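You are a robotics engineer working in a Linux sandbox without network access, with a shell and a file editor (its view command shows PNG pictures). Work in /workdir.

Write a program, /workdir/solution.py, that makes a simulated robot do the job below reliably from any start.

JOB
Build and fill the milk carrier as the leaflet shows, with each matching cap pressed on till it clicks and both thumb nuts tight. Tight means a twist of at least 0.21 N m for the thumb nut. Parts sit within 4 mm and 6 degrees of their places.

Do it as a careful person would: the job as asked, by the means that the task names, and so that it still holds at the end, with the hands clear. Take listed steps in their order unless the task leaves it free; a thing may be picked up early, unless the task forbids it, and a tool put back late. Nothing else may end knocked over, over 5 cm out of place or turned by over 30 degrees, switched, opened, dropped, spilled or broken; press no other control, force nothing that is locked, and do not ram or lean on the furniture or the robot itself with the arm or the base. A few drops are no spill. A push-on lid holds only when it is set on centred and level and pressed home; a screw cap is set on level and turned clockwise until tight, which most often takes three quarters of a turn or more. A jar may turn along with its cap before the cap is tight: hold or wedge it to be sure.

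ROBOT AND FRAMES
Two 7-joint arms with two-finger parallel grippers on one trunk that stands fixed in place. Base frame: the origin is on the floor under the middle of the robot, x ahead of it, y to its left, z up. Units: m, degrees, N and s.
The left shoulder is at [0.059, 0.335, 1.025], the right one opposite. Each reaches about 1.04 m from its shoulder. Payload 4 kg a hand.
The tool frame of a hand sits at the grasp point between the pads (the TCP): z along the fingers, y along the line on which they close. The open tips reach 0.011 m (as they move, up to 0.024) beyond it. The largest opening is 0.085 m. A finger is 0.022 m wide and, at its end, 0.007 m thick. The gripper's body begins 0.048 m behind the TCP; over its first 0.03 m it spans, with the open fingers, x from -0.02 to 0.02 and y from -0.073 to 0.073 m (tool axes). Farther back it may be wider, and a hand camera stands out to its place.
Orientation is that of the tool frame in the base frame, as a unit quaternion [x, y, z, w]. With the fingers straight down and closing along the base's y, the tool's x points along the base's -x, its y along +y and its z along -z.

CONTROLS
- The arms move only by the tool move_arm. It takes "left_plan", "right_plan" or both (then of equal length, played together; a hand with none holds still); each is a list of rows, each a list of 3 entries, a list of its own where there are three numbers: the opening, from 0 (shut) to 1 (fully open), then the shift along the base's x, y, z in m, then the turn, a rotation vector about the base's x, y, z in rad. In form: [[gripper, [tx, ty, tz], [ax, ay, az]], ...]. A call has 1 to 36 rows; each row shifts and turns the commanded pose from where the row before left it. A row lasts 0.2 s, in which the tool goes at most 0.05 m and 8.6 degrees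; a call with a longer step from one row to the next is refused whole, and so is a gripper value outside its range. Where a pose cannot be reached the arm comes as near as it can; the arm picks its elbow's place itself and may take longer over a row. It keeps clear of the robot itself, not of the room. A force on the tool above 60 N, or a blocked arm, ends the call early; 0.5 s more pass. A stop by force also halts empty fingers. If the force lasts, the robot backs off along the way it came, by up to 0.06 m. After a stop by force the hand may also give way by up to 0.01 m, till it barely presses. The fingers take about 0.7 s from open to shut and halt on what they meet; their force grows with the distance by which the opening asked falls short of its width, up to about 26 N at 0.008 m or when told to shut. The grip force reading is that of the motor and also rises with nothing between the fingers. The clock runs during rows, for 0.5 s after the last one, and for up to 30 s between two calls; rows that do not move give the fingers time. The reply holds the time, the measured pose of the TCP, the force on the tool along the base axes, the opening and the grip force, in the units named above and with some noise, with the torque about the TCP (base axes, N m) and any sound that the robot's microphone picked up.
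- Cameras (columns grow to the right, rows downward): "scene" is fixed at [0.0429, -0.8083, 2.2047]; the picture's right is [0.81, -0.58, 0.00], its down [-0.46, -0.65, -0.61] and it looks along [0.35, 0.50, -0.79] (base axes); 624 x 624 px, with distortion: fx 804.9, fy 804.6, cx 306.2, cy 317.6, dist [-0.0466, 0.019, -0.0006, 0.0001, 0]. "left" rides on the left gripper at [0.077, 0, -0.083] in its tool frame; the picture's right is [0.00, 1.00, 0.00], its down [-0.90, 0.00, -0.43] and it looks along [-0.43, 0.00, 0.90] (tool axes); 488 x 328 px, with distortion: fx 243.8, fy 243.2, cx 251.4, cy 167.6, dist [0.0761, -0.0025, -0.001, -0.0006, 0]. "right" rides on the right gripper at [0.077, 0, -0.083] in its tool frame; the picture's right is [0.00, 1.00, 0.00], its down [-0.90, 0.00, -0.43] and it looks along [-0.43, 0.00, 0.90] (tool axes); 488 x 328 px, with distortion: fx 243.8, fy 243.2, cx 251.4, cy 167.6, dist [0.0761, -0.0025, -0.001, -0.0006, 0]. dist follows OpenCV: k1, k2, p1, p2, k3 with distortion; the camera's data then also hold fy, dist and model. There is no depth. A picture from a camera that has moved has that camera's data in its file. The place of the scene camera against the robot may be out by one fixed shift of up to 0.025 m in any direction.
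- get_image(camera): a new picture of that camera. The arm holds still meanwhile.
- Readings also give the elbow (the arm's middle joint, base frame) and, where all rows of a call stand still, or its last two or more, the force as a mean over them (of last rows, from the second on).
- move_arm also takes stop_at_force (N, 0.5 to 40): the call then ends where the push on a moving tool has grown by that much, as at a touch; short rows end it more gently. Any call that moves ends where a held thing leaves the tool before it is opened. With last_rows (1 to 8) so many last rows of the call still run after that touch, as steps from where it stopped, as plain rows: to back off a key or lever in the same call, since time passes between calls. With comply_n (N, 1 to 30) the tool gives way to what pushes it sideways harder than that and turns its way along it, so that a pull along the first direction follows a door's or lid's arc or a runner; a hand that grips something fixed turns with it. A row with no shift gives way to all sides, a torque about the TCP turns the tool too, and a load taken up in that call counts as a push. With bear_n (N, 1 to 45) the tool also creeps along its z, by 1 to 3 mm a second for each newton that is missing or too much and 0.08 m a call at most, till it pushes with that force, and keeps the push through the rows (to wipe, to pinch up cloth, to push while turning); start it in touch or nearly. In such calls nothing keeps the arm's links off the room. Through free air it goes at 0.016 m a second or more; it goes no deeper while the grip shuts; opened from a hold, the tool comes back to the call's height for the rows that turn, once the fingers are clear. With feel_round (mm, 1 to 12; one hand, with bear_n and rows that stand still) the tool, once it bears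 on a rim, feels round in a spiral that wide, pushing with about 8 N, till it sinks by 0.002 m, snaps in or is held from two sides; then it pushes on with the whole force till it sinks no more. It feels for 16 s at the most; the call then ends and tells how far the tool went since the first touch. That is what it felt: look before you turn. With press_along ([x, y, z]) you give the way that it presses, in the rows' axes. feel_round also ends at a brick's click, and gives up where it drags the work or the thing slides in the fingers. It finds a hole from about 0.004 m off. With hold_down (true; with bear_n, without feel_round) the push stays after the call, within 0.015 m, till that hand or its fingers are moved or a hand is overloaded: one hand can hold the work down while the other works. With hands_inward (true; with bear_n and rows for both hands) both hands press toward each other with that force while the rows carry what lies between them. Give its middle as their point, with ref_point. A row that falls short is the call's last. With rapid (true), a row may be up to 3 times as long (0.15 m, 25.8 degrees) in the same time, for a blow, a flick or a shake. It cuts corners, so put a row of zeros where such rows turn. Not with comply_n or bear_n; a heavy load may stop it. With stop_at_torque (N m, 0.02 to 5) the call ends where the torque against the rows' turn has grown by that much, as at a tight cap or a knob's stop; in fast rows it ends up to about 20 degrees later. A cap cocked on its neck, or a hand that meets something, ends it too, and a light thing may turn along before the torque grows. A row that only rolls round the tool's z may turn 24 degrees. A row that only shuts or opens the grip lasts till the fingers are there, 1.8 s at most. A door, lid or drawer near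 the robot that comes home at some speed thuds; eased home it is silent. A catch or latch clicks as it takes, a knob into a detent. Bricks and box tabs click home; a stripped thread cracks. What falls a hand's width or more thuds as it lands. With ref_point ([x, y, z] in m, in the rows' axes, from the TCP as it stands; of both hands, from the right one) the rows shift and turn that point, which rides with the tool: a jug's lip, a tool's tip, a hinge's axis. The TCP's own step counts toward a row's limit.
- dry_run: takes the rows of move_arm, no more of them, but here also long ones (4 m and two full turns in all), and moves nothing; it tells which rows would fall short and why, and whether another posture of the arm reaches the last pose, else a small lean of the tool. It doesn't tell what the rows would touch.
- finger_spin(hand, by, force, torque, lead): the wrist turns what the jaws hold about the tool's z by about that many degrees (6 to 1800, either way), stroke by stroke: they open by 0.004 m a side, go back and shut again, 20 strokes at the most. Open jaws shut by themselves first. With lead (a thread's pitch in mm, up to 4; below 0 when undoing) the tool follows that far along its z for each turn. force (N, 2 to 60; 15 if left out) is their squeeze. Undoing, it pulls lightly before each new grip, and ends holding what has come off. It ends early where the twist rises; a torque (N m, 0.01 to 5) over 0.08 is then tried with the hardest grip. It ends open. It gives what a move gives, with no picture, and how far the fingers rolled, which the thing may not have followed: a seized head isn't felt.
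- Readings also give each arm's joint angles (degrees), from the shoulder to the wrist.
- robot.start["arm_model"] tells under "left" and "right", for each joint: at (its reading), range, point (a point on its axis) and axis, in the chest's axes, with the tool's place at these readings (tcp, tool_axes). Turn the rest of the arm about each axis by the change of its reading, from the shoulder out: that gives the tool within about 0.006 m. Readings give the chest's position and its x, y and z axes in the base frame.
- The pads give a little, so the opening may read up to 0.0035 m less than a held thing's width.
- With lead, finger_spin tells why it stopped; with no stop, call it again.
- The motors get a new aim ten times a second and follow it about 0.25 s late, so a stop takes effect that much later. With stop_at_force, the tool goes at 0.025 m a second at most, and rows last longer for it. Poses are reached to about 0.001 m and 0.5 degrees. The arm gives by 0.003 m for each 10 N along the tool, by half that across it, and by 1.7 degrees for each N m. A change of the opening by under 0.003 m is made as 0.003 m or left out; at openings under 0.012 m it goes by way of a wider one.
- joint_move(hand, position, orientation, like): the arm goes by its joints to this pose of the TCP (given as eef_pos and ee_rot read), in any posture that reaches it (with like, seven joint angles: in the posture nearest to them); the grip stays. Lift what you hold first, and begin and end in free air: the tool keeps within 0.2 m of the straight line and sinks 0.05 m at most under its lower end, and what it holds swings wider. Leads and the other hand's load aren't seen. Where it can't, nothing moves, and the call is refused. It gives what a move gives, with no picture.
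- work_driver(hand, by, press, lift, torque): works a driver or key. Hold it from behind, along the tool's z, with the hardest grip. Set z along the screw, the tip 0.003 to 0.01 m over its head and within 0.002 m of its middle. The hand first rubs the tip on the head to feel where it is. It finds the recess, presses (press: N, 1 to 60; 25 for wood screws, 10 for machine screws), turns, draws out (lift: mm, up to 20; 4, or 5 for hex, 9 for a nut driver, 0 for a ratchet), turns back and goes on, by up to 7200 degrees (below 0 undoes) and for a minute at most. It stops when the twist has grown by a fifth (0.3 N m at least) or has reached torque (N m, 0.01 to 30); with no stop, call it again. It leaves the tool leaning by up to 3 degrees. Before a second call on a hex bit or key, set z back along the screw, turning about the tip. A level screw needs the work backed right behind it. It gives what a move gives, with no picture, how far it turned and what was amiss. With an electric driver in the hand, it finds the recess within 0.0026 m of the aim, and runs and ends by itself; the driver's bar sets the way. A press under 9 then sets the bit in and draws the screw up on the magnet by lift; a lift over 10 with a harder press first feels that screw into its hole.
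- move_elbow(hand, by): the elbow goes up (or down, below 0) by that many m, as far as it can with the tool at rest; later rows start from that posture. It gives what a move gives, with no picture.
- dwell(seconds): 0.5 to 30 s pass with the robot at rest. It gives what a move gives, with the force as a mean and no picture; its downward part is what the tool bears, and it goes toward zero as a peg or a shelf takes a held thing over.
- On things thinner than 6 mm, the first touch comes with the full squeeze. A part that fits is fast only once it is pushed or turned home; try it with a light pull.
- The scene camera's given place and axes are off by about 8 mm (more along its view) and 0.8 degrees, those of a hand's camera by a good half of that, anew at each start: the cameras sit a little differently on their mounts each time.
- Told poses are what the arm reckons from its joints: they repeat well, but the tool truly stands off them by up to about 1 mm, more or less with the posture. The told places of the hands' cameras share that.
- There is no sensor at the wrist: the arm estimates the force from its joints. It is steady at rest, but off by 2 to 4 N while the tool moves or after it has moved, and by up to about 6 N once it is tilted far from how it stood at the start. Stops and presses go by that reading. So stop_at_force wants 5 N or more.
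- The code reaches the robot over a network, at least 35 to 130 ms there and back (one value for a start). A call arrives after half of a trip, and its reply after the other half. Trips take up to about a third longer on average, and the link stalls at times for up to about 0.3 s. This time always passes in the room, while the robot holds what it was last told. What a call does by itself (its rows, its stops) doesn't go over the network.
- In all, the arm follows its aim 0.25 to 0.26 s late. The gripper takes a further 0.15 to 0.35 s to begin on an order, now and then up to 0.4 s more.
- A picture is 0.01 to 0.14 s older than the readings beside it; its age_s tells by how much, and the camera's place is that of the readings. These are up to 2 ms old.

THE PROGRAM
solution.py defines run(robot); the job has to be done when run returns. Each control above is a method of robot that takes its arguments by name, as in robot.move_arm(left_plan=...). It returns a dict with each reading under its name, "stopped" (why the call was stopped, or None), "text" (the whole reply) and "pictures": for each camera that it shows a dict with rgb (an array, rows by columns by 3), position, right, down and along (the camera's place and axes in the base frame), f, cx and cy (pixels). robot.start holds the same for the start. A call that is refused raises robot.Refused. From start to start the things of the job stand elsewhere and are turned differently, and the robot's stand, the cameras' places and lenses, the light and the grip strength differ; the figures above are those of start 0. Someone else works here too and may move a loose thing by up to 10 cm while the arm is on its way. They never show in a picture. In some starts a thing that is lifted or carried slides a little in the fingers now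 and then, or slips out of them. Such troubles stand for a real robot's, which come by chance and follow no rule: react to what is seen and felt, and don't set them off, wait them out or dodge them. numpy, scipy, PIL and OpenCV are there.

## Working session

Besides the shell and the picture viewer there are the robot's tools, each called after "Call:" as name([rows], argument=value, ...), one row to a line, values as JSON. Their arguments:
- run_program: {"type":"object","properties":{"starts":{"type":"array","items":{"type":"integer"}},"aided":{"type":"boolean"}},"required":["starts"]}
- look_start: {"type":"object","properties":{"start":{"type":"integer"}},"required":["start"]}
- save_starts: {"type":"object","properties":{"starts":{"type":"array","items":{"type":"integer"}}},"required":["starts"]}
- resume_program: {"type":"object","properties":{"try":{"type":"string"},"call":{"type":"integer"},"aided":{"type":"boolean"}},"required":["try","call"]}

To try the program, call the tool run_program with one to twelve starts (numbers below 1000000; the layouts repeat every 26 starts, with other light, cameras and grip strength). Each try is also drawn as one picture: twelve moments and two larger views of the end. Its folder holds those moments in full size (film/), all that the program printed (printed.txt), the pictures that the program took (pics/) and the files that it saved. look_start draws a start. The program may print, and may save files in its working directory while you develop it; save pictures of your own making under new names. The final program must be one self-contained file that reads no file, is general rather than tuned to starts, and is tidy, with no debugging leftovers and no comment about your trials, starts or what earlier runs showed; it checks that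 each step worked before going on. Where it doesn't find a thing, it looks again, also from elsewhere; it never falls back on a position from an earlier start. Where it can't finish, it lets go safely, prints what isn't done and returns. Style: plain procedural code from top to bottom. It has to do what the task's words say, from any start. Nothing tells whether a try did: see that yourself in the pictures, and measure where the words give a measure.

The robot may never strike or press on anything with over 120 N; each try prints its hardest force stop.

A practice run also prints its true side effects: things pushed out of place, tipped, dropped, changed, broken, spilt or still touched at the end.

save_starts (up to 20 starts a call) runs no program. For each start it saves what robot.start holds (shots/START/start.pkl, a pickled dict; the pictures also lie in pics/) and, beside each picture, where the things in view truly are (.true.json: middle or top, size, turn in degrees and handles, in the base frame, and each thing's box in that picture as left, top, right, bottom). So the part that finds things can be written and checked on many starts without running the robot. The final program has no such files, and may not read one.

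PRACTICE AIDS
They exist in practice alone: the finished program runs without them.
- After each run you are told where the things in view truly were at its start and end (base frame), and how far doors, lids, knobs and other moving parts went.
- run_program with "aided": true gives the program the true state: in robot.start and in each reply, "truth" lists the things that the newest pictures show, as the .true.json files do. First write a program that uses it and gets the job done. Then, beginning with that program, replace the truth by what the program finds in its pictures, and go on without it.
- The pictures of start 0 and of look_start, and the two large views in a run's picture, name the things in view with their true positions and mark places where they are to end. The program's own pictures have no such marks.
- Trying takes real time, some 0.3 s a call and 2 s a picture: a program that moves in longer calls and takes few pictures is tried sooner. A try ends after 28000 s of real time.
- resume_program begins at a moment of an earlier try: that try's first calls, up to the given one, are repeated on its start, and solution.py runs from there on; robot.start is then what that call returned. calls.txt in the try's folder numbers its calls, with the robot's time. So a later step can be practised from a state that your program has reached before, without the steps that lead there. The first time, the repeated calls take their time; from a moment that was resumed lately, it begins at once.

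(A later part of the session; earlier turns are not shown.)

```bash
cd /workdir; cat src/f_handle.py
```

```text
# ---------------------------------------------------------------- taking and putting down

def apart(first, second):
    """The distance and the angle between two frames."""
    step = np.linalg.inv(first) @ second
    return np.linalg.norm(step[:3, 3]), np.linalg.norm(cv2.Rodrigues(step[:3, :3])[0])


def aim_at(side, where):
    """The pose for a tool frame near the hand's present one."""
    return pose_of(side, where, HANDS[side]["aim"][3])


def opening_for(name, side, grip):
    """The opening with which to come down over a thing: as wide as its neighbours let it be, in case it leans."""
    width, spare = HANDS[side]["hold"][:2]
    poses = poses_of(side, [backed(THINGS[name]["at"] @ grip, distance) for distance in (0, HOVER / 2, HOVER)])
    openings = np.minimum(width + 2 * spare + np.array([0.012, 0.008, 0.004]), WIDEST)
    return next((opening for opening in openings if room(poses, hand_boxes(opening), boxes_but(name, "table")).min() > 0.004), width + 2 * spare)


def close_in(name, side, grip):
    """Bring the open hand over the thing, looking on the way. Returns whether the thing is still where it was."""
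    before, opening, whole = THINGS[name]["at"], opening_for(name, side, grip), THINGS[name]["on"] or name
    hover = pose_of(side, backed(before @ grip, HOVER))
    rise = CRUISE + 0.01 - lowest(hover, hand_boxes(opening))[0]
    if rise > 0.02:
        travel(side, within_reach(side, hover + rise * UP), opening)
        if refresh([snap(side)]):
            return False
    travel(side, hover, opening)
    views = [snap(side)]
    if not locate(whole, views, (0.003,) if is_astray(name) else (0.003, 0.012)) and THINGS[whole]["doubts"] < 2:
        find_again(whole)
        return False
    shift, turn = apart(before, THINGS[name]["at"])
    return shift < 0.006 and turn < 6 * DEG and not refresh(views)


def between_pads(side, name, planned):
    """A thing's frame in the tool frame, once the pads have centred and squared it."""
    grip = np.linalg.inv(tool(side)) @ THINGS[name]["at"]
    square = np.eye(4)
    square[:3, :3] = cv2.Rodrigues(np.cross(grip[:3, :3] @ planned[:3, 1], [0, 1, 0]))[0]
    grip = square @ grip
    return frame(y=-placed(grip, planned[:3, 3])[1]) @ grip


def let_go(side):
    """Open the fingers a little and draw the hand back along them."""
    width, spare = HANDS[side]["hold"][:2]
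    HANDS[side]["holds"] = None
    move(side, opening=max(width + 2 * spare, 0.0125, HANDS[side]["opening"]), rest=2)
    move(side, aim_at(side, backed(frame_of(HANDS[side]["aim"]), HOVER)), step=0.01, rest=1)


def close_on(side, at):
    """Bring the open hand to this tool frame and shut it. Returns whether it holds something as wide as it should; if not, it draws back."""
    stopped = move(side, aim_at(side, backed(at, 0.8 * HOVER)), aim_at(side, at), step=0.005, rest=1, stop_at_force=8)
    if not stopped:
        move(side, opening=0.0, rest=2)
    if stopped or not is_held(side):
        STATE["misses"] += 1
        let_go(side)
        return False
    return True


def take(name, chosen):
    """Pick a thing up as planned. Returns whether it is in the hand."""
    side, grip = chosen["side"], chosen["grip"]
    HANDS[side]["hold"] = chosen["hold"]
    if not close_in(name, side, grip):
        return False
    if not close_on(side, THINGS[name]["at"] @ grip):
        find_fallen(name)
        return False
    HANDS[side].update(holds=name, grip=between_pads(side, name, grip), source=THINGS[name]["at"])
    THINGS[name].update(on=None, doubts=0)
    STATE["misses"] = 0
    move(side, HANDS[side]["aim"] + chosen["hold"].lift * UP, step=0.005, stop_at_force=20)
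    check_held(side)
    return True


def hand_over(name, taker):
    """Pass the held thing to the other hand. Returns whether that has it; if not, the thing is put down."""
    side, giver = taker["side"], other(taker["side"])
    HANDS[side]["hold"] = taker["hold"]
    travel(giver, holding_at(giver, taker["meeting"]))
    for _ in range(2):
        look_at_load(giver, snap(giver))
        go(side, pose_of(side, backed(THINGS[name]["at"] @ taker["grip"], HOVER)), opened_for(taker["hold"]))
        check_held(giver)
        if close_on(side, THINGS[name]["at"] @ taker["grip"]):
            HANDS[side].update(holds=name, grip=between_pads(side, name, taker["grip"]), source=None)
            let_go(giver)
            check_held(side)
            return True
    check_held(giver)
    put_back(giver)
    return False


def holding_at(side, where):
    """The pose that brings the held thing to this frame."""
    return pose_of(side, where @ np.linalg.inv(HANDS[side]["grip"]))


def look_at_load(side, view, ground=None):
    """Take from the view whether the held thing has slid down or turned between the pads.

    Of the flat boards and the bar the camera sees only the top, which doesn't tell; they right themselves as they go in.
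    Of an end board it tells enough only if the board is known to touch the ground at this height.
    """
    name, hand = HANDS[side]["holds"], HANDS[side]
    telling = side in STATE["sides"] and (ground or THINGS[name]["kind"] not in (*PLAIN, "end board"))
    seen = telling and trace(dict(view, rim=-30), name, 0.001)
    if not seen:
        return
    lever = max(0.03, 0.6 * np.linalg.norm(hand["grip"][:3, 3]))
    down = unit(view["tool"][2, :3] * [-1, 0, -1] + [0, 0, 0.05])
    farthest, aside = (60, 8) if ground else (40, 2)
    slips = np.array(list(itertools.product(np.arange(-24, farthest), np.arange(-500, 500, 1 / lever), np.arange(-aside, aside + 1)))) * 0.0005
    steps = frames_at(Rotation.from_rotvec(slips[:, 1:2] * [0, 1, 0]), slips[:, [0, 2]] @ [down, np.cross([0, 1, 0], down)])
    steps[:, :3, 3] += 0.012 * ([0, 0, 1] - steps[:, :3, 2])
    points = placed(hand["grip"], seen["points"])
    moves = np.array([shifts(seen, view["tool"] @ step @ hand["grip"]) for step in (frame(*0.002 * down), frame(tilt=(0, 0.002 / lever)))])
    weights = np.minimum(np.abs(moves).max(0) / 2, 1) ** 2 * (np.abs(seen["normal"][:, 1]) > 0.7 if ground else 1)
    use = weights > 0.1
    merit = np.concatenate([edge_match(view, view["tool"] @ some, points[use], seen["normal"][use], weights[use]) for some in np.array_split(steps, 20)])
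    if ground:
        boxes = (view["tool"] @ steps @ hand["grip"])[:, None] @ model_of(name)["boxes"]
        risen = boxes[:, 0, 2, 3] - boxes_of([name])[0, 2, 3]
        merit -= 200 * np.maximum(np.abs(lowest_of(boxes) - ground) - 0.0008, 0) + 60 * np.maximum(np.maximum(risen, -slips[:, 0]) - 0.0008, 0)
    sizes = np.abs(slips * [1, lever, 1])
    best = np.argmax(merit - np.minimum(sizes[:, :2], 0.003).sum(1) * 30 - sizes @ [3, 3, 20])
    if sizes[best, :2].max() > 0.0017 and merit[best] > merit[sizes[:, :2].max(1) < 0.0006].max() + 0.16:
        hand["grip"] = steps[best] @ hand["grip"]
        THINGS[name]["at"] = view["tool"] @ hand["grip"]


def put_down(side, spot):
    name = HANDS[side]["holds"]
    travel(side, holding_at(side, frame(z=0.035) @ spot))
    look_at_load(side, snap(side))
    move(side, holding_at(side, frame(z=0.008) @ spot), step=0.004, stop_at_force=8)
    move(side, holding_at(side, frame(z=-0.0015) @ spot), step=0.002, stop_at_force=8)
    doubtful = THINGS[name]["kind"] == "end board" or THINGS[name]["at"][2, 3] > spot[2, 3] + 0.004
    let_go(side)
    THINGS[name]["at"] = spot
    if doubtful or not locate(name, [snap(side)]):
        find_fallen(name)


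def ease_off(side):
    """Lower the held thing until it rests on something, and let it go."""
    move(side, HANDS[side]["aim"] + UP * (TABLE - HANDS[side]["aim"][2]), step=0.004, stop_at_force=8)
    let_go(side)


def put_back(side):
    """Put the held thing down where it was taken, or straight below if it came from the other hand."""
    name = HANDS[side]["holds"]
    if HANDS[side]["source"] is not None:
        return put_down(side, HANDS[side]["source"])
    park(other(side))
    ease_off(side)
    find_fallen(name)


def recover(name, side):
    """Find a thing again that has left the fingers."""
    let_go(side)
    find_fallen(name)


def finished(floor):
    """The boxes of the carrier with all its boards, standing there."""
    boards = [seat @ KINDS[of_kind]["boxes"] for of_kind, seats in SEATS.items() if of_kind not in LOOSE for seat in seats]
    return floor @ np.concatenate([KINDS["floor"]["boxes"], *boards])


def surroundings(floor):
    """The boxes of the fixed things and of the carrier, once it is built there."""
    return np.concatenate([boxes_of(["table", "leaflet", "rack"]), finished(floor)])


def free_spots(name, keep_clear):
    """Places on the open table for a part: first those with room around them, near the arms and away from the table's edge."""
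    model, table, views = model_of(name), THINGS["table"]["at"], STATE["survey"]
    yaws = np.arange(0, min(model["symmetry"], np.pi) or 0.1, 30 * DEG)
    spots = np.array([table @ frame(x, -y, model["height"] - TABLE, yaw) for x in np.arange(0.04, 0.4, 0.02) for y in np.arange(0.08, 1.1, 0.02) for yaw in yaws])
    distance = np.min([np.linalg.norm(spots[:, :2, 3] - HANDS[side]["shoulder"][:2], axis=1) for side in STATE["sides"]], axis=0)
    spots, distance = spots[distance < 0.82], distance[distance < 0.82]
    around = np.abs(model["boxes"][0, [0, 1], [0, 1]]).max() if not model["symmetry"] else model["boxes"][0, [0, 1], [0, 1]]
    hits, shown = probe(views, [cover_map(view, []) for view in views], probes((GREY, oblong(*(around + np.full(2, 0.02))), 0)),
                        np.column_stack([spots[:, :2, 3], np.full(len(spots), TABLE), np.arctan2(spots[:, 1, 0], spots[:, 0, 0])]), False)
    inside = np.linalg.inv(table) @ spots @ model["boxes"][0]
    on_table = ((hits > 0.3 * shown).all(1) | (inside[:, 1, 3] > -0.7)) & (inside[:, 0, 3] - np.abs(inside[:, 0, :3]).sum(1) > 0.015)
    spots, distance = spots[on_table], distance[on_table]
    fixed = np.concatenate([boxes_but(name, "table"), boxes_of(["table"])[:1], keep_clear])
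    free = np.concatenate([gaps(spots[first:first + 300, None] @ model["boxes"][:4], fixed, 0.07) for first in range(0, len(spots), 300)])
    merit = free - 0.25 * np.maximum(np.abs(distance - 0.56) - 0.1, 0) - 0.05 * np.linalg.norm(spots[:, :2, 3] - THINGS[name]["at"][:2, 3], axis=1)
    merit -= 0.7 * np.maximum(0.12 - (np.linalg.inv(table) @ spots)[:, 0, 3], 0)
    return [spots[i] for i in np.argsort(-merit) if free[i] > 0.015]


def good_spots(name, floor, keep_clear, seats):
    """Free spots from which a part can go to one of the seats, once the carrier stands at `floor`."""
    of_kind, others = THINGS[name]["kind"], boxes_but(name, "floor")
    later = np.concatenate([surroundings(floor), others[gaps(others[:, None], keep_clear) > 0.012]]) if of_kind in LOOSE else boxes_but(name)
    spots = free_spots(name, np.concatenate([finished(floor), keep_clear]))
    for spot in spots[:40:2] + spots[40::1 + len(spots) // 100]:
        onward = plan_seating(of_kind, spot, seats or SEATS[of_kind], floor, later)
        if onward and onward["merit"] > 0.01:
            yield spot


def would_swing(name):
    """Whether a thing lies so far over that it would swing in the usual hold."""
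    return THINGS[name]["kind"] in ("bottle", "block") and THINGS[name]["at"][2, 2] < 0.8


def ways_to_take(name, fixed):
    of_kind = THINGS[name]["kind"]
    holds = ([] if would_swing(name) else HOLDS[of_kind]) + (odd_holds(of_kind) if is_astray(name) else [])
    return grasps(of_kind, THINGS[name]["at"], fixed, holds, STATE["sides"])


def plan_aside(name, spots):
    """Grips, one for each hand in turn, by which a part comes to stand on one of the spots, and that spot; no grips if there is no way."""
    of_kind, where, fixed = THINGS[name]["kind"], THINGS[name]["at"], boxes_but(name)
    firsts = ways_to_take(name, fixed)
    holds, tried = list({id(first["hold"]): first["hold"] for first in firsts if first["grip"][2, 2] < -0.3}.values())[:24], []
    for spot in itertools.islice(spots, 0 if not firsts else 12 if is_astray(name) else None):
        tried.append(spot)
        chosen = holds and plan(of_kind, where, [[frame(z=0.035) @ spot, spot]], fixed, holds=holds)
        if chosen:
            return [chosen], chosen["way"][-1]
    for count, spot in itertools.product((0, 1), tried[::4]):
        stages = [grasps(of_kind, None, fixed, odd_holds(of_kind), SIDES) for _ in range(count)] + [grasps(of_kind, spot, fixed, HOLDS[of_kind], SIDES)]
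        for first in firsts[:6] + firsts[6::1 + len(firsts) // 8]:
            passes = plan_passes(first, where, stages, fixed)
            if passes:
                return [first, *passes], spot
    return [], None


def set_aside(name, floor, keep_clear=NOTHING, seats=None, depth=0):
    """Stand a part upright on a better spot. If its neighbours are in the hand's way, they are moved first."""
    for _ in range(6):
        chain, spot = plan_aside(name, good_spots(name, floor, keep_clear, seats))
        try:
            if chain and take(name, chain[0]) and all(hand_over(name, taker) for taker in chain[1:]):
                return put_down(chain[-1]["side"], spot)
        except Dropped as dropped:
            recover(*dropped.args)
        if not chain:
            near = [each for each in neighbours(name, 0.08) if not THINGS[each]["on"] or is_astray(name)]
            if not near or depth > 1:
                break
            freeing = [each for each in near if ways_to_take(name, boxes_but(name, each))]
            tallest = max(freeing or near, key=lambda each: np.ptp(model_of(each)["edges"][:, 2]) - apart(THINGS[name]["at"], THINGS[each]["at"])[0])
            set_aside(tallest, floor, keep_clear, depth=depth + 1)
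    raise Trouble(f"the {THINGS[name]['kind']} could not be moved to a better place")


# ---------------------------------------------------------------- making room to work

def ease_of_bar(where, later):
    """How well the bar can be taken from there."""
    chosen = plan_seating("bar", where, SEATS["bar"], THINGS["floor"]["at"], later) or plan("bar", where, [[where]], later)
    return chosen["merit"] if chosen else -1.0


def drawings(where, later):
    """Ways to draw the bar along its y, about pivots on its axis: how well it can be taken after each, and its frames."""
    for pivot in (10, 0.25, -0.25, 0.12, -0.12):
        for distance in np.arange(0.01, min(0.2, 0.6 * abs(pivot)), 0.01):
            frames = np.array([where @ frame(pivot, yaw=-part / pivot) @ frame(-pivot) for part in np.linspace(0, distance, 6)])
            if gaps(frames[None, -1:] @ KINDS["bar"]["boxes"], later[later[:, 2, 3] > TABLE])[0] < 0.004:
                break
            ease = ease_of_bar(frames[-1], later)
            yield ease - 0.02 * distance, frames, RAKE
            if ease > 0.015:
                break


def pushings(where, later):
    """The same for ways to push it along its length, to where it can then be drawn."""
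    for distance in (-0.15, -0.1, -0.05, 0.05, 0.1, 0.15):
        frames = np.array([where @ frame(part) for part in np.linspace(0, distance, 6)])
        if gaps(frames[None, 1:] @ KINDS["bar"]["boxes"], later[later[:, 2, 3] > TABLE])[0] > -0.004:
            yield max([-1.0] + [way[0] for way in drawings(frames[-1], later)]) - 0.003 - 0.02 * abs(distance), frames, 0.0


def sliding_path(side, frames, opening, fixed):
    """Poses that lead the bar through the frames, with open fingers behind it or shut ones at its end; None if there is no room."""
    best, most = None, 0.0015
    way = np.array([0, 1] if opening else [np.sign((np.linalg.inv(frames[0]) @ frames[-1])[0, 3]), 0])
    frames = [frames[0] @ frame(*-0.006 * way), *frames, frames[-1] @ frame(*-0.004 * way)]
    for place, first, last in itertools.product((0, -0.02, 0.02) if opening else (-0.133 * way[0],), range(10, 46, 5), range(0, 41, 10)):
        stops = []
        for where, lean in zip(frames, np.array([first, *np.linspace(first, last, len(frames) - 2), last]) * DEG):
            behind = way[1] * (0.0085 + 0.011 * np.tan(lean) + 0.011 * np.cos(lean))
            stops.append(tips_at(where @ frame(place, -behind, 0.003 + 0.011 * np.sin(lean), -90 * DEG), lean, opening))
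        path = poses_of(side, np.array([backed(stops[0], HOVER), *stops, backed(stops[-1], HOVER)]))
        inside = reach(side, path).min()
        if inside > 0.002:
            merit = min(room(path, hand_boxes(opening), fixed, 0.004).min(), inside) - 0.001 * first * DEG - 0.002 * abs(place)
            if merit > most:
                best, most = path, merit
    return best


def choose_slide(name, ways, least):
    """The best of the ways that a hand can follow: the loose things in its way, the bar's frames, the hand, its path and its opening."""
    options = []
    for merit, frames, opening in ways:
        in_way = [each for each in loose_things() if each != name and gaps(boxes_of([each])[None], frames @ KINDS["bar"]["boxes"][0])[0] < 0.012]
        if merit > least:
            options.append((merit - 0.003 * len(in_way), in_way, frames, opening))
    for _, in_way, frames, opening in sorted(options, key=lambda option: -option[0])[:15]:
        for side in by_distance(frames[-1, :3, 3], STATE["sides"]):
            path = sliding_path(side, frames, opening, boxes_but(name, *in_way))
            if path is not None:
                return in_way, frames, side, path, opening
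    return None


def draw_in(name, later):
    """Where the bar lies too far off to be taken, slide it nearer with the finger tips. Returns whether anything was moved."""
    for count in range(8):
        if THINGS[name]["at"][:2, 1] @ THINGS[name]["at"][:2, 3] > 0:
            THINGS[name]["at"] = THINGS[name]["at"] @ frame(yaw=np.pi)
        where = THINGS[name]["at"]
        ease = ease_of_bar(where, later)
        slide = ease < 0.01 and (choose_slide(name, drawings(where, later), max(ease, 0) + 0.003)
                                 or ease < 0.004 and choose_slide(name, pushings(where, later), max(ease, -0.003)))
        if not slide:
            return count > 0
        in_way, frames, side, path, opening = slide
        if in_way:
            set_aside(in_way[0], THINGS["floor"]["at"], frames @ KINDS["bar"]["boxes"][0])
            continue
        travel(side, path[0], opening)
        views = [snap(side)]
        if locate(name, views) and apart(where, THINGS[name]["at"])[0] < 0.004:
            move(side, *path[1:-1], step=0.005, turn=3 * DEG, stop_at_force=10)
            move(side, aim_at(side, backed(frame_of(HANDS[side]["aim"]), HOVER)), step=0.01, rest=1)
            THINGS[name]["at"], views = frames[-1], [snap(side)]
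        if not locate(name, views):
            find_again(name)
    return True


def is_workable(floor):
    """Whether the arms reach every seat of the boards and nuts with the floor standing there."""
    for of_kind in ("end board", "side board", "nut"):
        for seat in SEATS[of_kind]:
            sources = [floor @ seat] if of_kind == "nut" else [THINGS["rack"]["at"] @ frame(0, y, z) for _, k, y, z in RACK if k == of_kind]
            chosen = plan_seating(of_kind, sources[0], [seat], floor, NOTHING)
            if not chosen or chosen["merit"] < 0.014:
                return False
    return True


def working_place():
    """Where the floor is to stand: where it is, or else near the table's front edge, beside the rack."""
    floor, table = THINGS["floor"]["at"], THINGS["table"]["at"]
    if is_workable(floor):
        return floor
    beside = (np.linalg.inv(table) @ THINGS["rack"]["at"])[1, 3] - 0.2
    places = [table @ frame(0.12, beside - shift, 0.016, 4 * DEG) for shift in np.arange(0, 0.12, 0.005)]
    return next(place for place in places if gaps((place @ KINDS["floor"]["boxes"])[None], boxes_of(["rack"]))[0] > 0.02)


def floor_path(goal, count):
    start = THINGS["floor"]["at"]
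    turn = wrapped(yaw_of(goal) - yaw_of(start))
    return np.array([frame(*(start[:3, 3] + t * (goal - start)[:3, 3]), yaw_of(start) + t * turn) for t in np.linspace(0, 1, count)])


def shift_floor(goal):
    """Take the floor by its two rods and carry it to the goal, just above the table."""
    views = watch(THINGS["floor"]["at"][:3, 3], 0.33)
    if not locate("floor", views):
        return find_again("floor")
    if refresh(views):
        return
    grips, costs = grips_of(HOLDS["floor"][0])
    path, holds = floor_path(goal, 28), {}
    for side, y in zip(SIDES, (ROD, -ROD)):
        options, HANDS[side]["hold"] = frame(0, y) @ grips, HOLDS["floor"][0]
        merit = rate(side, HOLDS["floor"][0], path[[0, -1]] @ options[:, None], 0, boxes_but(*members("floor"))) - costs
        if not np.isfinite(merit.max()):
            raise Trouble("the rods of the floor are out of reach")
        holds[side] = options[np.argmax(merit)]
    for side in by_distance(HANDS["left"]["aim"]):
        go(side, pose_of(side, backed(path[0] @ holds[side], HOVER)), 0.026)
    if locate("floor", [snap(side) for side in SIDES]) and apart(path[0], THINGS["floor"]["at"])[0] < 0.006:
        path = floor_path(goal, 28)
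        stopped = [move(side, aim_at(side, path[0] @ holds[side]), step=0.005, stop_at_force=8) for side in SIDES]
        if not any(stopped):
            for side in SIDES:
                HANDS[side]["opening"] = 0.0
            play({side: np.tile(HANDS[side]["aim"], (6, 1)) for side in SIDES})
            if all(is_held(side) for side in SIDES):
                lifted = np.array([frame(z=0.003) @ path[0], *(frame(z=0.006) @ path), frame(z=0.003) @ path[-1], path[-1], path[-1]])
                play({side: np.vstack([HANDS[side]["aim"], poses_of(side, lifted @ holds[side])]) for side in SIDES}, stop_at_force=25)
                left, right = (placed(tool(side) @ np.linalg.inv(holds[side]), [0, y, 0]) for side, y in zip(SIDES, (ROD, -ROD)))
                set_frame("floor", frame(*(left + right)[:2] / 2, TABLE + 0.016, np.arctan2((right - left)[0], (left - right)[1])))
        for side in SIDES:
            let_go(side)
        locate("floor", [snap(side) for side in SIDES])


def make_room():
    """Move the floor to where the arms can work on it, and move the loose things that would be out of their reach."""
    goal = working_place()
    for _ in range(4):
        if apart(goal, THINGS["floor"]["at"])[0] < 0.008:
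            break
        swept = floor_path(goal, 6) @ KINDS["floor"]["boxes"][0]
        for name in loose_things():
            if gaps(boxes_of([name])[None], swept)[0] < 0.012:
                set_aside(name, goal, swept)
        shift_floor(goal)
    floor = THINGS["floor"]["at"]
    later = np.concatenate([surroundings(floor), [floor @ box(-0.055, 0.055, -0.07, 0.07, 0, 0.145)]])
    for name in loose_things():
        of_kind, where = THINGS[name]["kind"], THINGS[name]["at"]
        if of_kind == "bar":
            draw_in(name, later)
        elif not plan(of_kind, where, [[where]], later, np.arange(-30, 31, 5)):
            set_aside(name, floor)
```

```bash
cd /workdir; cat src/g_build.py
```

```text
# ---------------------------------------------------------------- building

TAPS = [(0, 0), (0, 0.8), (0, -0.8), (1.3, 0), (-1.3, 0), (0, 1.6), (0, -1.6), (1.3, 0.8), (-1.3, -0.8), (1.3, -0.8), (-1.3, 0.8),
        (2.6, 0), (-2.6, 0), (0, 2.4), (0, -2.4)]
TIGHT = 0.3


def held_at(side):
    return THINGS[HANDS[side]["holds"]]["at"]


def steer(side, where):
    """Bring the held part to this frame, going by the arm's readings."""
    for _ in range(4):
        now = held_at(side)
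        shift, turn = where[:3, 3] - now[:3, 3], apart(now, where)[1]
        if np.linalg.norm(shift * [1, 1, 0.3]) < 0.00045 and turn < 0.45 * DEG:
            return
        aim, step = HANDS[side]["aim"], where @ np.linalg.inv(now) if turn > 0.3 * DEG else frame(*shift)
        share = 1.0 if np.linalg.norm(shift) > 0.002 else 0.6
        if move(side, aim + share * (aim_at(side, step @ frame_of(aim)) - aim), step=0.004, turn=3 * DEG, stop_at_force=8):
            return


def line_up(side, base, where):
    """Hold the part at this frame on the base, going by what the camera sees of both. Returns whether the carrier is where it was."""
    views = [snap(side)]
    look_at_load(side, views[0])
    if not locate("floor", views):
        search_edges("floor", views, 0.12, 35 * DEG)
        return False
    if base != "floor":
        locate(base, views, (0.002,))
    steer(side, THINGS[base]["at"] @ where)
    return True


def height_over(side, seat):
    return held_at(side)[2, 3] - seat[2, 3]


def lower(side, seat, height, force=8):
    """Lower the held part to this height over its seat. Returns the height that it came to."""
    move(side, HANDS[side]["aim"] - UP * (height_over(side, seat) - height), step=0.004, rest=1, stop_at_force=force)
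    check_held(side)
    return height_over(side, seat)


def tap_in(side, seat, goal, slack):
    """Lower the held part to a height over its seat, and feel for the way by light taps where it catches."""
    caught, tap = lower(side, seat, goal - 0.001), 0
    while caught > goal + slack:
        if tap == len(TAPS):
            return False
        move(side, HANDS[side]["aim"] + 0.003 * UP, step=0.003)
        steer(side, seat @ frame(*np.array(TAPS[tap]) / 1000, caught + 0.002))
        height = lower(side, seat, goal - 0.001, 8 if tap else 14)
        caught, tap = (height, 0) if height < caught - 0.0025 else (caught, tap + 1)
    return True


def push_home(side, seat):
    """Push the held part down into its seat. It may have slid down in the fingers, so it is in once it has passed the last place where it can catch."""
    if not tap_in(side, seat, 0.0, {"end board": 0.006, "nut": 0.008, "bar": 0.012}.get(THINGS[HANDS[side]["holds"]]["kind"], 0.024)):
        return False
    lower(side, seat, -0.012, 10)
    return True


def press_on(side, seat):
    """Set the held cap on its bottle and press it. Returns whether it clicked."""
    clicks = STATE["clicks"]
    lower(side, seat, -0.004)
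    if STATE["clicks"] == clicks:
        lower(side, seat, -0.02, 35)
    return STATE["clicks"] > clicks


def spin(side, name, degrees, torque):
    """Turn the nut between the fingers. Returns whether the twist rose to the torque."""
    HANDS[side].update(holds=None, opening=0.042)
    reply = take_reply(STATE["robot"].finger_spin(hand=side, by=degrees, force=15, torque=torque, lead=1.0))
    HANDS[side]["aim"] = read_pose(side)
    height = (np.linalg.inv(THINGS["floor"]["at"]) @ THINGS[name]["at"])[2, 3]
    THINGS[name]["at"] = frame(z=-min(reply["fingers rolled"] / 360000, height - 0.176)) @ THINGS[name]["at"]
    return "torque asked" in str(reply["stopped"])


def tighten(name):
    """Run a started nut down and make it tight."""
    where = THINGS[name]["at"]
    chosen = plan("nut", where, [[where]], boxes_but(name, "floor"), (0,))
    if not chosen:
        raise Trouble("a thumb nut is out of reach")
    side = chosen["side"]
    HANDS[side]["hold"] = chosen["hold"]
    travel(side, pose_of(side, backed(where @ chosen["grip"], HOVER)), 0.042)
    if not locate("floor", [snap(side)]):
        raise Trouble("the carrier is not where it was")
    move(side, aim_at(side, THINGS[name]["at"] @ chosen["grip"] @ frame(z=-0.002)), step=0.005, rest=1, stop_at_force=8)
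    tight = any(spin(side, name, 1080, TIGHT) for _ in range(3))
    let_go(side)
    if not tight:
        raise Trouble("a thumb nut did not come tight")


def sound(side):
    """Touch the carrier's floor with the held end board, to learn how it hangs in the fingers."""
    floor = THINGS["floor"]["at"]
    lower(side, floor, 0.0)
    look_at_load(side, snap(side), floor[2, 3])
    move(side, HANDS[side]["aim"] + 0.014 * UP, step=0.005)


def insert(side, base, way):
    """Lead the held part along its way on the base and make it fast. Returns whether it got there."""
    of_kind = THINGS[HANDS[side]["holds"]]["kind"]
    travel(side, holding_at(side, THINGS[base]["at"] @ way[0]))
    if not line_up(side, base, way[0]):
        return False
    if of_kind == "end board":
        sound(side)
    for where in way[1:-1]:
        move(side, holding_at(side, THINGS[base]["at"] @ where), step=0.004, turn=4 * DEG, stop_at_force=8)
        check_held(side)
        if not line_up(side, base, where):
            return False
    if of_kind == "short divider":
        if not (tap_in(side, THINGS[base]["at"] @ way[-1], 0.046, 0.008) and line_up(side, base, way[-1] @ frame(z=0.045))):
            return False
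    return (press_on if of_kind == "cap" else push_home)(side, THINGS[base]["at"] @ way[-1])


def withdraw(side, base, way):
    """Lift the held part back along its way."""
    for where in THINGS[base]["at"] @ way[-2::-1]:
        if where[2, 3] > held_at(side)[2, 3]:
            move(side, HANDS[side]["aim"] + UP * (where - held_at(side))[2, 3], step=0.004, stop_at_force=25)
            move(side, holding_at(side, where), step=0.004, turn=4 * DEG, stop_at_force=8)
    check_held(side)


def is_at(name, where):
    """Whether a thing is at this frame, as nearly as the leaflet asks."""
    step = np.linalg.inv(where) @ THINGS[name]["at"]
    symmetry = model_of(name)["symmetry"]
    turn = max(np.arccos(min(step[2, 2], 1)), abs(wrapped(yaw_of(step), symmetry)) if symmetry else 0)
    return max(np.linalg.norm(step[:2, 3]), abs(step[2, 3])) < 0.004 and turn < 5.5 * DEG


def bring(name, side, base, way):
    """Put the held part in its place, let it go and look at it. Returns whether it went in; if not, it is put back."""
    of_kind = THINGS[name]["kind"]
    for _ in range(2):
        if insert(side, base, way):
            THINGS[name].update(on="floor", at=THINGS[base]["at"] @ way[-1])
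            if of_kind == "nut":
                spin(side, name, 900, 0.08)
            let_go(side)
            views = [snap(side)]
            locate("floor", views)
            if not (locate(name, views, (0.003,)) and is_at(name, THINGS[base]["at"] @ way[-1])):
                look_for(name, middle_of(name), 0.12)
            return True
        withdraw(side, base, way)
    STATE["misses"] += 1
    put_back(side)
    if not locate("floor", watch(THINGS["floor"]["at"][:3, 3], 0.36)):
        find_again("floor")
    return False


def seat_part(of_kind, seat, paint=None, base="floor"):
    """Bring a part of this kind, and of this colour, to its seat on the base."""
    for _ in range(12):
        names = [name for name, thing in THINGS.items() if thing["kind"] == of_kind and thing["on"] != "floor" and thing.get("paint") == paint]
        where, went_in = THINGS[base]["at"], False
        options = [(plan_seating(of_kind, THINGS[name]["at"], [seat], where, boxes_but(name)), name) for name in list(filter(is_astray, names)) or names]
        chosen, name = max(options, key=lambda option: option[0]["merit"] if option[0] else -np.inf)
        try:
            if chosen and not would_swing(name):
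                went_in = take(name, chosen) and bring(name, chosen["side"], base, np.linalg.inv(where) @ chosen["way"])
            elif of_kind != "bar" or is_astray(name) or ways_to_take(name, boxes_but(name)) or not draw_in(name, boxes_but(name)):
                set_aside(name, THINGS["floor"]["at"], seats=[np.linalg.inv(THINGS["floor"]["at"]) @ where @ seat])
        except Dropped as dropped:
            recover(*dropped.args)
            went_in = of_kind not in ("cap", "nut")
        if went_in:
            THINGS[name]["on"] = "floor" if is_at(name, THINGS[base]["at"] @ seat) else None
        if THINGS[name]["on"] == "floor":
            return
    raise Trouble(f"the {of_kind} could not be seated")


def steps():
    """The leaflet's steps after the floor, in their order."""
    for of_kind in ("end board", "long divider", "side board", "short divider", "block"):
        for seat in SEATS[of_kind]:
            yield of_kind, seat
    for x, y, paint in BOTTLE_SEATS:
        yield "bottle", frame(x, y), paint
    for name in named("bottle"):
        yield "cap", frame(z=0.128), THINGS[name]["paint"], name
    for of_kind in ("bar", "nut"):
        for seat in SEATS[of_kind]:
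            yield of_kind, seat


def build():
    """Do the steps that are left. Both nuts are started before either is tightened, so that the bar stays level."""
    for step in itertools.islice(steps(), len(members("floor")) - 1, None):
        seat_part(*step)
    first, second = sorted(named("nut"), key=lambda name: apart(tool("left"), THINGS[name]["at"])[0])
    for name in (first, second, first):
        tighten(name)


def clear_hands():
    """Put back what a hand still holds, and draw both hands back."""
    for side in sorted(SIDES, key=lambda side: not HANDS[side]["holds"]):
        try:
            if HANDS[side]["holds"]:
                put_back(side)
            park(side)
        except Dropped as dropped:
            recover(*dropped.args)
            park(side)


def give_up(reason):
    """Lower what is still held until it rests, let it go and tell what is left to do."""
    for side, hand in HANDS.items():
        if hand["holds"]:
            ease_off(side)
        if hand["aim"][2] < 1.05:
            move(side, within_reach(side, hand["aim"] + UP * (1.05 - hand["aim"][2])), step=0.005, stop_at_force=8)
    seated = [THINGS[name]["kind"] for name in members("floor")[1:]]
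    left = [f"{len(seats) - seated.count(of_kind)} x {of_kind}" for of_kind, seats in SEATS.items() if seated.count(of_kind) < len(seats)]
    print(f"Not finished: {reason}. Not in place: {', '.join(left) or 'nothing'}. The thumb nuts are not known to be tight.")


def run(robot):
    begin(robot)
    reason, done = None, False
    for _ in range(4):
        try:
            if "survey" in STATE:
                clear_hands()
                complete(STATE["survey"])
            else:
                survey()
            if not done:
                make_room()
                build()
                done = True
            return clear_hands()
        except Exception as trouble:
            reason = trouble
    if not done:
        give_up(reason)
```

```bash
cd /workdir; cat src/c_vision.py
```

```text
# ---------------------------------------------------------------- seeing

def make_view(camera, picture):
    view = {"camera": camera, "image": picture["rgb"].astype(np.float32), "told": np.eye(4), "hand": NOTHING,
            "lens": (picture["f"], picture["fy"], picture["cx"], picture["cy"], *picture["dist"])}
    view["told"][:3] = np.column_stack([picture[key] for key in ("right", "down", "along", "position")])
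    if camera in SIDES:
        view["tool"] = tool(camera)
        view["tool"][:3, :3] = view["told"][:3, :3] @ CAMERA_AXES.T
        view["told"][:3, 3] = placed(view["tool"], CAMERA_AT)
        view["hand"] = view["tool"] @ hand_boxes(float(np.clip(reading(camera, "opening"), 0, WIDEST)))[6:]
    return view


def snap(camera):
    view = make_view(camera, STATE["robot"].get_image(camera=camera)["pictures"][camera])
    if camera in SIDES and HANDS[camera]["holds"]:
        THINGS[HANDS[camera]["holds"]]["at"] = view["tool"] @ HANDS[camera]["grip"]
    return view


def moved(where, twist):
    """The frame shifted and turned in its own axes."""
    step = np.eye(4)
    step[:3, :3], step[:3, 3] = cv2.Rodrigues(np.array(twist[3:], float))[0], twist[:3]
    return where @ step


def eye_of(view):
    return moved(view["told"], HANDS[view["camera"]]["mount"]) if view["camera"] in SIDES else view["told"]


def project(view, points, eye=None):
    """The pixels of points, and whether they lie in the picture."""
    eye = eye_of(view) if eye is None else eye
    local = (points - eye[:3, 3]) @ eye[:3, :3]
    fx, fy, cx, cy, k1, k2, p1, p2, k3 = view["lens"]
    x, y = local[..., 0] / np.maximum(local[..., 2], 0.005), local[..., 1] / np.maximum(local[..., 2], 0.005)
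    r = np.minimum(x * x + y * y, 3.0)
    scale = 1 + r * (k1 + r * (k2 + r * k3))
    u = fx * (x * scale + 2 * p1 * x * y + p2 * (r + 2 * x * x)) + cx
    v = fy * (y * scale + 2 * p2 * x * y + p1 * (r + 2 * y * y)) + cy
    (rows, columns), rim = view["image"].shape[:2], view.get("rim", 3)
    return np.stack([u, v], -1), (local[..., 2] > 0.02) & (u > rim) & (u < columns - 1 - rim) & (v > rim) & (v < rows - 1 - rim)


def tints(view):
    logs = np.log(cv2.GaussianBlur(view["image"], (0, 0), 0.8) + 4)
    return np.dstack([logs[..., 0] - logs[..., 1], logs[..., 1] - logs[..., 2], logs[..., 1]])


def table_grey(views):
    """The most common nearly neutral tint of middling brightness."""
    samples = np.vstack([tints(view)[::3, ::3].reshape(-1, 3) for view in views])
    samples = samples[(np.abs(samples - [0.02, 0.06, 4.65]) < [0.16, 0.16, 0.55]).all(1)]
    grey = np.median(samples, axis=0)
    for width in (0.08, 0.05, 0.04):
        grey = np.median(samples[(np.abs(samples - grey)[:, :2] < width).all(1)], axis=0)
    return grey


def colour_map(view):
    """For each pixel, one bit for each colour that it may have."""
    if "colours" not in view:
        tint = tints(view) - STATE.get(view["camera"] + " grey", table_grey([view]))
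        view["colours"] = sum(2 ** bit * (cv2.inRange(tint, np.array(span[::2], float), np.array(span[1::2], float)) > 0)
                              for bit, span in enumerate(COLOURS.values()))
    return view["colours"]


def cover_map(view, names):
    """For each pixel, the height of the tallest known thing or finger that it shows."""
    cover = np.zeros(view["image"].shape[:2], np.float32)
    boxes = np.concatenate([boxes_of(names), view["hand"]])
    corners = (boxes[:, None, :3] @ np.array(list(itertools.product((-1, 1), (-1, 1), (-1, 1), (1,))))[..., None])[..., 0]
    pixels, tops = np.clip(project(view, corners)[0], -2000, 2000), corners[..., 2].max(1)
    for i in np.argsort(tops):
        cv2.fillConvexPoly(cover, cv2.convexHull(pixels[i].round().astype(np.int32)), float(tops[i]))
    return cv2.dilate(cover, np.ones((5, 5), np.uint8))


def movables(but=()):
    return [name for name in THINGS if name not in ("table", "leaflet", *but)]


def probe(views, covers, samples, spots, is_round):
    """For a thing at each of the spots (x, y, z, yaw): in how many views each sample has its colour, and in how many it shows."""
    wanted = samples[:, 3].round().astype(int)
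    hits, shown = np.zeros((2, len(spots), len(samples)))
    for view, cover in zip(views, covers):
        away = view["told"][:2, 3] - spots[:, :2]
        turn = np.exp(1j * (np.arctan2(away[:, 1:], away[:, :1]) if is_round else spots[:, 3:])) * (samples[:, 0] + 1j * samples[:, 1])
        points = spots[:, None, :3] + np.stack([turn.real, turn.imag, 0 * turn.real + samples[:, 2]], -1)
        pixels, inside = project(view, points)
        u, v = np.where(inside[..., None], pixels + 0.5, 0).astype(int).transpose(2, 0, 1)
        inside &= cover[v, u] < points[..., 2] + 0.001
        hits += inside & ((colour_map(view)[v, u] & np.abs(wanted) > 0) == (wanted > 0))
        shown += inside
    return hits, shown


def candidates(of_kind, views, middle, radius, step=0.005, yaws=None):
    """Frames within the radius at which the colours fit this kind of thing, best first, with their scores."""
    model, covers = KINDS[of_kind], [cover_map(view, movables()) for view in views]
    samples, is_round = model["probes"], not model["symmetry"]
    if yaws is None:
        yaws = np.arange(0, model["symmetry"] or 0.1, min(1.5 * step / model["radius"], 20 * DEG))
    grid = np.mgrid[-radius:radius:step, -radius:radius:step].reshape(2, -1).T
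    grid = grid[np.linalg.norm(grid, axis=1) < radius] + middle[:2]
    grid = np.column_stack([grid, np.full(len(grid), model["height"]), np.full(len(grid), yaws[len(yaws) // 2])])
    hits, shown = probe(views, covers, samples[:1], grid, is_round)
    grid = grid[(hits[:, 0] > 0.3 * shown[:, 0]) | (of_kind == "table")]
    spots, scores = [], []
    for yaw in yaws:
        spots.append(np.column_stack([grid[:, :3], np.full(len(grid), yaw)]))
        hits, shown = probe(views, covers, samples, spots[-1], is_round)
        scores.append(((hits + 0.1) / (shown + 0.2)) @ samples[:, 4])
    spots, scores = np.vstack(spots), np.concatenate(scores)
    while len(spots) and scores.max() > 0.55:
        best = np.argmax(scores)
        yield frame(*spots[best]), scores[best]
        keep = np.linalg.norm((spots - spots[best])[:, :2], axis=1) > 0.025
        spots, scores = spots[keep], scores[keep]


def trace(view, name, span):
    """The points on a thing's edges that the view shows, their pixels and normals, and the contrast along each normal."""
    edges, where, eye = model_of(name)["edges"], THINGS[name]["at"], eye_of(view)
    points = placed(where, edges[:, :3])
    along, first, second = (edges[:, 3:12].reshape(-1, 3, 3) @ where[:3, :3].T).transpose(1, 0, 2)
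    sight = eye[:3, 3] - points
    distance = np.linalg.norm(sight, axis=1)
    widths = np.column_stack([(first * sight).sum(1), (second * sight).sum(1)]) * edges[:, 12:] * view["lens"][0] / distance[:, None] ** 2
    outline = widths[:, 0] * widths[:, 1] < 0
    crease = (widths.min(1) > 2) & ((first * second).sum(1) < 0.87)
    pixels, inside = project(view, points)
    tangent = project(view, points + 0.001 * along)[0] - pixels
    keep = np.flatnonzero(inside & (outline | crease) & (np.linalg.norm(tangent, axis=1) > 0.3e-3 * view["lens"][0] / distance))
    if len(keep):
        keep = keep[~hidden(eye[:3, 3], points[keep], np.concatenate([boxes_of(movables([name])), view["hand"]]))]
    if len(keep):
        keep = keep[~hidden(eye[:3, 3], points[keep], boxes_of([name]), 0.006)]
    if not len(keep):
        return None
    pixels, tangent = pixels[keep], unit(tangent[keep])
    normal = tangent[:, ::-1] * [-1, 1]
    half = int(4 * (np.clip(1.5 * span * view["lens"][0] / distance[keep].min(), 0, 45) + 4))
    line = pixels[:, None] + normal[:, None] * (np.arange(-half - 3, half + 4) / 4)[:, None]
    profile = sum(cv2.remap(view["image"], *(line + k * tangent[:, None]).astype(np.float32).transpose(2, 0, 1), cv2.INTER_CUBIC,
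                            borderMode=cv2.BORDER_REPLICATE) for k in (-1, 0, 1)) / 3
    contrast = np.linalg.norm(profile[:, 6:] - profile[:, :-6], axis=2)
    level = cv2.blur(profile.mean(2), (25, 1))[:, 3:-3]
    return {"view": view, "points": edges[keep, :3], "pixels": pixels, "normal": normal, "contrast": contrast / (level + 30)}


def trace_all(views, name, span):
    """The traces of a thing and of the boards that it carries, with their points in its own frame."""
    traces = []
    for view, part in itertools.product(views, members(name)):
        seen = trace(view, part, span) if part == name or THINGS[part]["kind"] not in LOOSE else None
        if seen:
            traces.append(dict(seen, points=placed(np.linalg.inv(THINGS[name]["at"]) @ THINGS[part]["at"], seen["points"])))
    return traces


def shifts(seen, where, eye=None):
    """How far along their normals the traced points lie, in pixels, with the thing at another frame."""
    return ((project(seen["view"], placed(where, seen["points"]), eye)[0] - seen["pixels"]) * seen["normal"]).sum(1)


def peaks(seen, near, width):
    """The place of the best edge within `width` pixels of `near` on each normal, and its weight."""
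    contrast = seen["contrast"]
    half, rows = contrast.shape[1] // 2, np.arange(len(contrast))
    away = (np.arange(-half + 1, half) / 4 - near[:, None]) / width
    top = (contrast[:, 1:-1] >= contrast[:, 2:]) & (contrast[:, 1:-1] > contrast[:, :-2]) & (np.abs(away) < 1)
    merit = top * contrast[:, 1:-1] * (1 - 0.7 * away ** 2)
    index = np.argmax(merit, axis=1) + 1
    before, peak, after = contrast[rows, index - 1], contrast[rows, index], contrast[rows, index + 1]
    place = (index - half + 0.5 * (before - after) / np.minimum(before - 2 * peak + after, -1e-9)) / 4
    weight = (merit.max(1) > 0) * np.clip((peak - 0.04) / 0.15, 0, 1)
    return np.where(weight > 0, place, near), weight


def edge_strength(view, pixels, normals):
    """How well pixels lie on edges that run across these normals: near 1 on clear edges and 0 off them."""
    if "tensor" not in view:
        image = cv2.GaussianBlur(cv2.resize(view["image"], None, fx=3, fy=3, interpolation=cv2.INTER_CUBIC), (0, 0), 2)
        dy, dx = np.gradient(image, 1 / 3, axis=(0, 1))
        tensor = np.dstack([(dx * dx).sum(2), 2 * (dx * dy).sum(2), (dy * dy).sum(2)])
        usual = cv2.GaussianBlur(tensor[..., 0] + tensor[..., 2], (0, 0), 8) + (0.02 * (image.mean(2) + 30)) ** 2
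        view["tensor"] = tensor / (2.5 * usual[..., None])
    u, v = np.moveaxis((3 * pixels + 1.5).astype(int), -1, 0)
    return np.minimum((view["tensor"][v, u] * (normals[..., [0, 0, 1]] * normals[..., [0, 1, 1]])).sum(-1), 1.2)


def edge_match(view, frames, points, normals, weights):
    """For each frame, the weighted mean edge strength at a thing's points."""
    pixels, inside = project(view, points @ frames[:, :3, :3].transpose(0, 2, 1) + frames[:, None, :3, 3])
    return (inside * edge_strength(view, pixels * inside[..., None], normals)) @ weights / np.maximum(inside @ weights, 0.7 * weights.sum())


def on_table(name):
    """The ways in which a thing can move on the table, each scaled to move its edges by about one unit."""
    model, axes = model_of(name), THINGS[name]["at"][:3, :3]
    ways = np.kron(np.diag([1, 1 / model["radius"]]), axes)
    return ways[[0, 1, 5] if model["symmetry"] or abs(axes[2, 2]) < 0.95 else [0, 1]]


def align(name, views, span, ways=None, stiffness=None):
    """Move a thing's model onto its edges in the views, by up to `span` in each of the ways.

    Returns the share of its edge points that lie on edges and the uncertainty of each way.
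    """
    ways = on_table(name) if ways is None else ways
    stiffness = np.full(len(ways), 0.3 / span) if stiffness is None else stiffness
    start, total = THINGS[name]["at"], np.zeros(len(ways))
    for coarse in (True, False):
        traces = trace_all(views, name, span if coarse else 0.001)
        if not traces:
            return 0.0, np.full(len(ways), span)
        slopes = [np.column_stack([shifts(seen, moved(start, (total + 1e-4 * way) @ ways)) for way in np.eye(len(ways))]) / 1e-4 for seen in traces]
        slope, step = np.vstack(slopes), np.zeros(len(ways))
        if coarse:
            count = min(len(ways), 3)
            steps = int(np.clip(span * np.percentile(np.abs(slope[:, :count]).max(1), 80), 2, 11 if count == 3 else 30))
            grid = np.array(list(itertools.product(np.linspace(-span, span, 2 * steps + 1), repeat=count)), np.float32)
            merit = np.zeros(len(grid))
            for seen, part in zip(traces, slopes):
                few = slice(None, None, 1 + len(slope) // 500)
                contrast = np.tanh(seen["contrast"][few] / 0.25)
                index = np.clip(4 * grid @ part[few, :count].T.astype(np.float32) + contrast.shape[1] / 2, 0, contrast.shape[1] - 1)
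                merit += contrast[np.arange(len(contrast)), index.astype(int)].sum(1)
            step[:count] = grid[np.argmax(merit * (1 - 0.03 * (grid ** 2).sum(1) / span ** 2))]
        for width in (2.5, 2.0) if coarse else (1.5, 1.5):
            place, weight = np.hstack([peaks(seen, part @ step, width) for seen, part in zip(traces, slopes)])
            for _ in range(4):
                trust = weight / (1 + ((place - slope @ step) / (0.3 * width)) ** 2)
                normal = slope.T @ (slope * trust[:, None]) + np.diag(stiffness ** 2)
                step = np.linalg.solve(normal, slope.T @ (trust * place) - stiffness ** 2 * total)
        total = total + step
        set_frame(name, moved(start, total @ ways))
    share = np.mean((weight > 0.3) * (np.abs(place - slope @ step) < 0.8)) * min(1, len(place) / 12)
    return share, 0.5 * np.sqrt(np.diag(np.linalg.inv(normal)))


def search(of_kind, count, views, middle, radius, span=0.006, least=1.15, **grid):
    """The frames of up to `count` new things of a kind within the radius, whose colours and edges both fit."""
    tried = []
    for where, score in itertools.islice(candidates(of_kind, views, middle, radius, **grid), 2 * count + 4):
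        add_thing("trial", of_kind, where)
        share = align("trial", views, span)[0]
        tried.append((score + share, THINGS.pop("trial")["at"]))
    taken, found = boxes_of(movables() if of_kind in LOOSE else []), []
    for merit, where in sorted(tried, key=lambda trial: -trial[0]):
        boxes = where @ KINDS[of_kind]["boxes"]
        if merit > least and len(found) < count and gaps(boxes[None], taken)[0] > -0.006:
            found.append(where)
            taken = np.concatenate([taken, boxes])
    return found


def search_edges(name, views, radius, turn):
    """Look for a known thing around its last place by its edges alone. Returns whether it was found."""
    start, tried = THINGS[name]["at"], []
    grid = np.mgrid[-radius:radius:0.002, -radius:radius:0.002].reshape(2, -1).T
    grid = np.array([frame(x, y) for x, y in grid if np.hypot(x, y) < radius])
    traces = trace_all(views, name, 0.001)
    few = slice(None, None, 1 + sum(len(seen["points"]) for seen in traces) // 240)
    weights = [np.ones(len(seen["points"][few])) for seen in traces]
    for yaw in np.arange(-turn, turn, 0.003 / model_of(name)["radius"]):
        frames = grid @ start @ frame(yaw=yaw)
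        merit = sum(edge_match(seen["view"], frames, seen["points"][few], seen["normal"][few], weight) * weight.sum() for seen, weight in zip(traces, weights))
        tried.append((np.max(merit), frames[np.argmax(merit)]))
    best, most = start, 0.5
    for _, where in sorted(tried, key=lambda trial: -trial[0])[:8]:
        set_frame(name, where)
        share = align(name, views, 0.003)[0]
        if share > most:
            best, most = THINGS[name]["at"], share
    set_frame(name, best)
    return best is not start


def paint_of(name, views):
    """Whether a bottle's label or a cap is red or green; None if the views don't show it."""
    spot = np.array([[*THINGS[name]["at"][:3, 3], 0]])
    samples = model_of(name)["probes"]
    samples = samples[samples[:, 3] == PAINT]
    covers = [cover_map(view, movables([name])) for view in views]
    red, green = (probe(views, covers, samples * [1, 1, 1, colours(paint) / PAINT, 1], spot, True)[0].sum() for paint in ("red", "green"))
    return "red" if red > 2 * green + 1 else "green" if green > 2 * red + 1 else None


def trace_pads(view, span):
    """The trace of the shut pads, at the depth at which they fit the view best."""
    options = []
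    for depth in (0, -span / 2.5, span / 2.5):
        add_thing("pads", "pads", view["tool"] @ PADS @ frame(z=depth))
        options.append((align("pads", [view], span, np.eye(6)[:2])[0], trace(view, "pads", 0.001)))
    del THINGS["pads"]
    return max(options, key=lambda option: option[0])[1]


def calibrate(views):
    """Fit the mounts of the hands' cameras to the edges of the floor and of the shut pads."""
    blends = []
    for side in SIDES:
        own = [view for view in views if view["camera"] == side]
        blends += [dict(view, image=np.mean([each["image"] for each in own], axis=0), hand=NOTHING) for view in own[:1]]
    for floor_span, pad_span in ((0.016, None), (0.002, 0.012), (0.002, 0.002), (0.001, 0.001)):
        floor, found = THINGS["floor"]["at"], []
        for view in views:
            if align("floor", [view], floor_span)[0] > 0.4:
                found.append((None, trace(view, "floor", 0.001)))
            THINGS["floor"]["at"] = floor
        found += [(view["tool"] @ PADS, trace_pads(view, pad_span)) for view in blends if pad_span]
        found = [(where, seen, *peaks(seen, np.zeros(len(seen["points"])), 1.5)) for where, seen in found if seen]

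        def misfit(values):
            at, mount = moved(floor, values[12:] @ on_table("floor")), dict(zip(SIDES, values[:12].reshape(2, 6)))
            errors = [(shifts(seen, at if where is None else where, moved(seen["view"]["told"], mount[seen["view"]["camera"]])) - place) * weight
                      for where, seen, place, weight in found]
            return np.concatenate(errors + [values * ([100, 100, 100, 50, 50, 50] * 2 + [10] * 3)])

        values = np.concatenate([HANDS[side]["mount"] for side in SIDES] + [np.zeros(3)])
        values = least_squares(misfit, values, loss="soft_l1", f_scale=0.3, x_scale=1e-3, max_nfev=25).x
        THINGS["floor"]["at"] = moved(floor, values[12:] @ on_table("floor"))
        for side, mount in zip(SIDES, values[:12].reshape(2, 6)):
            HANDS[side]["mount"] = mount
```

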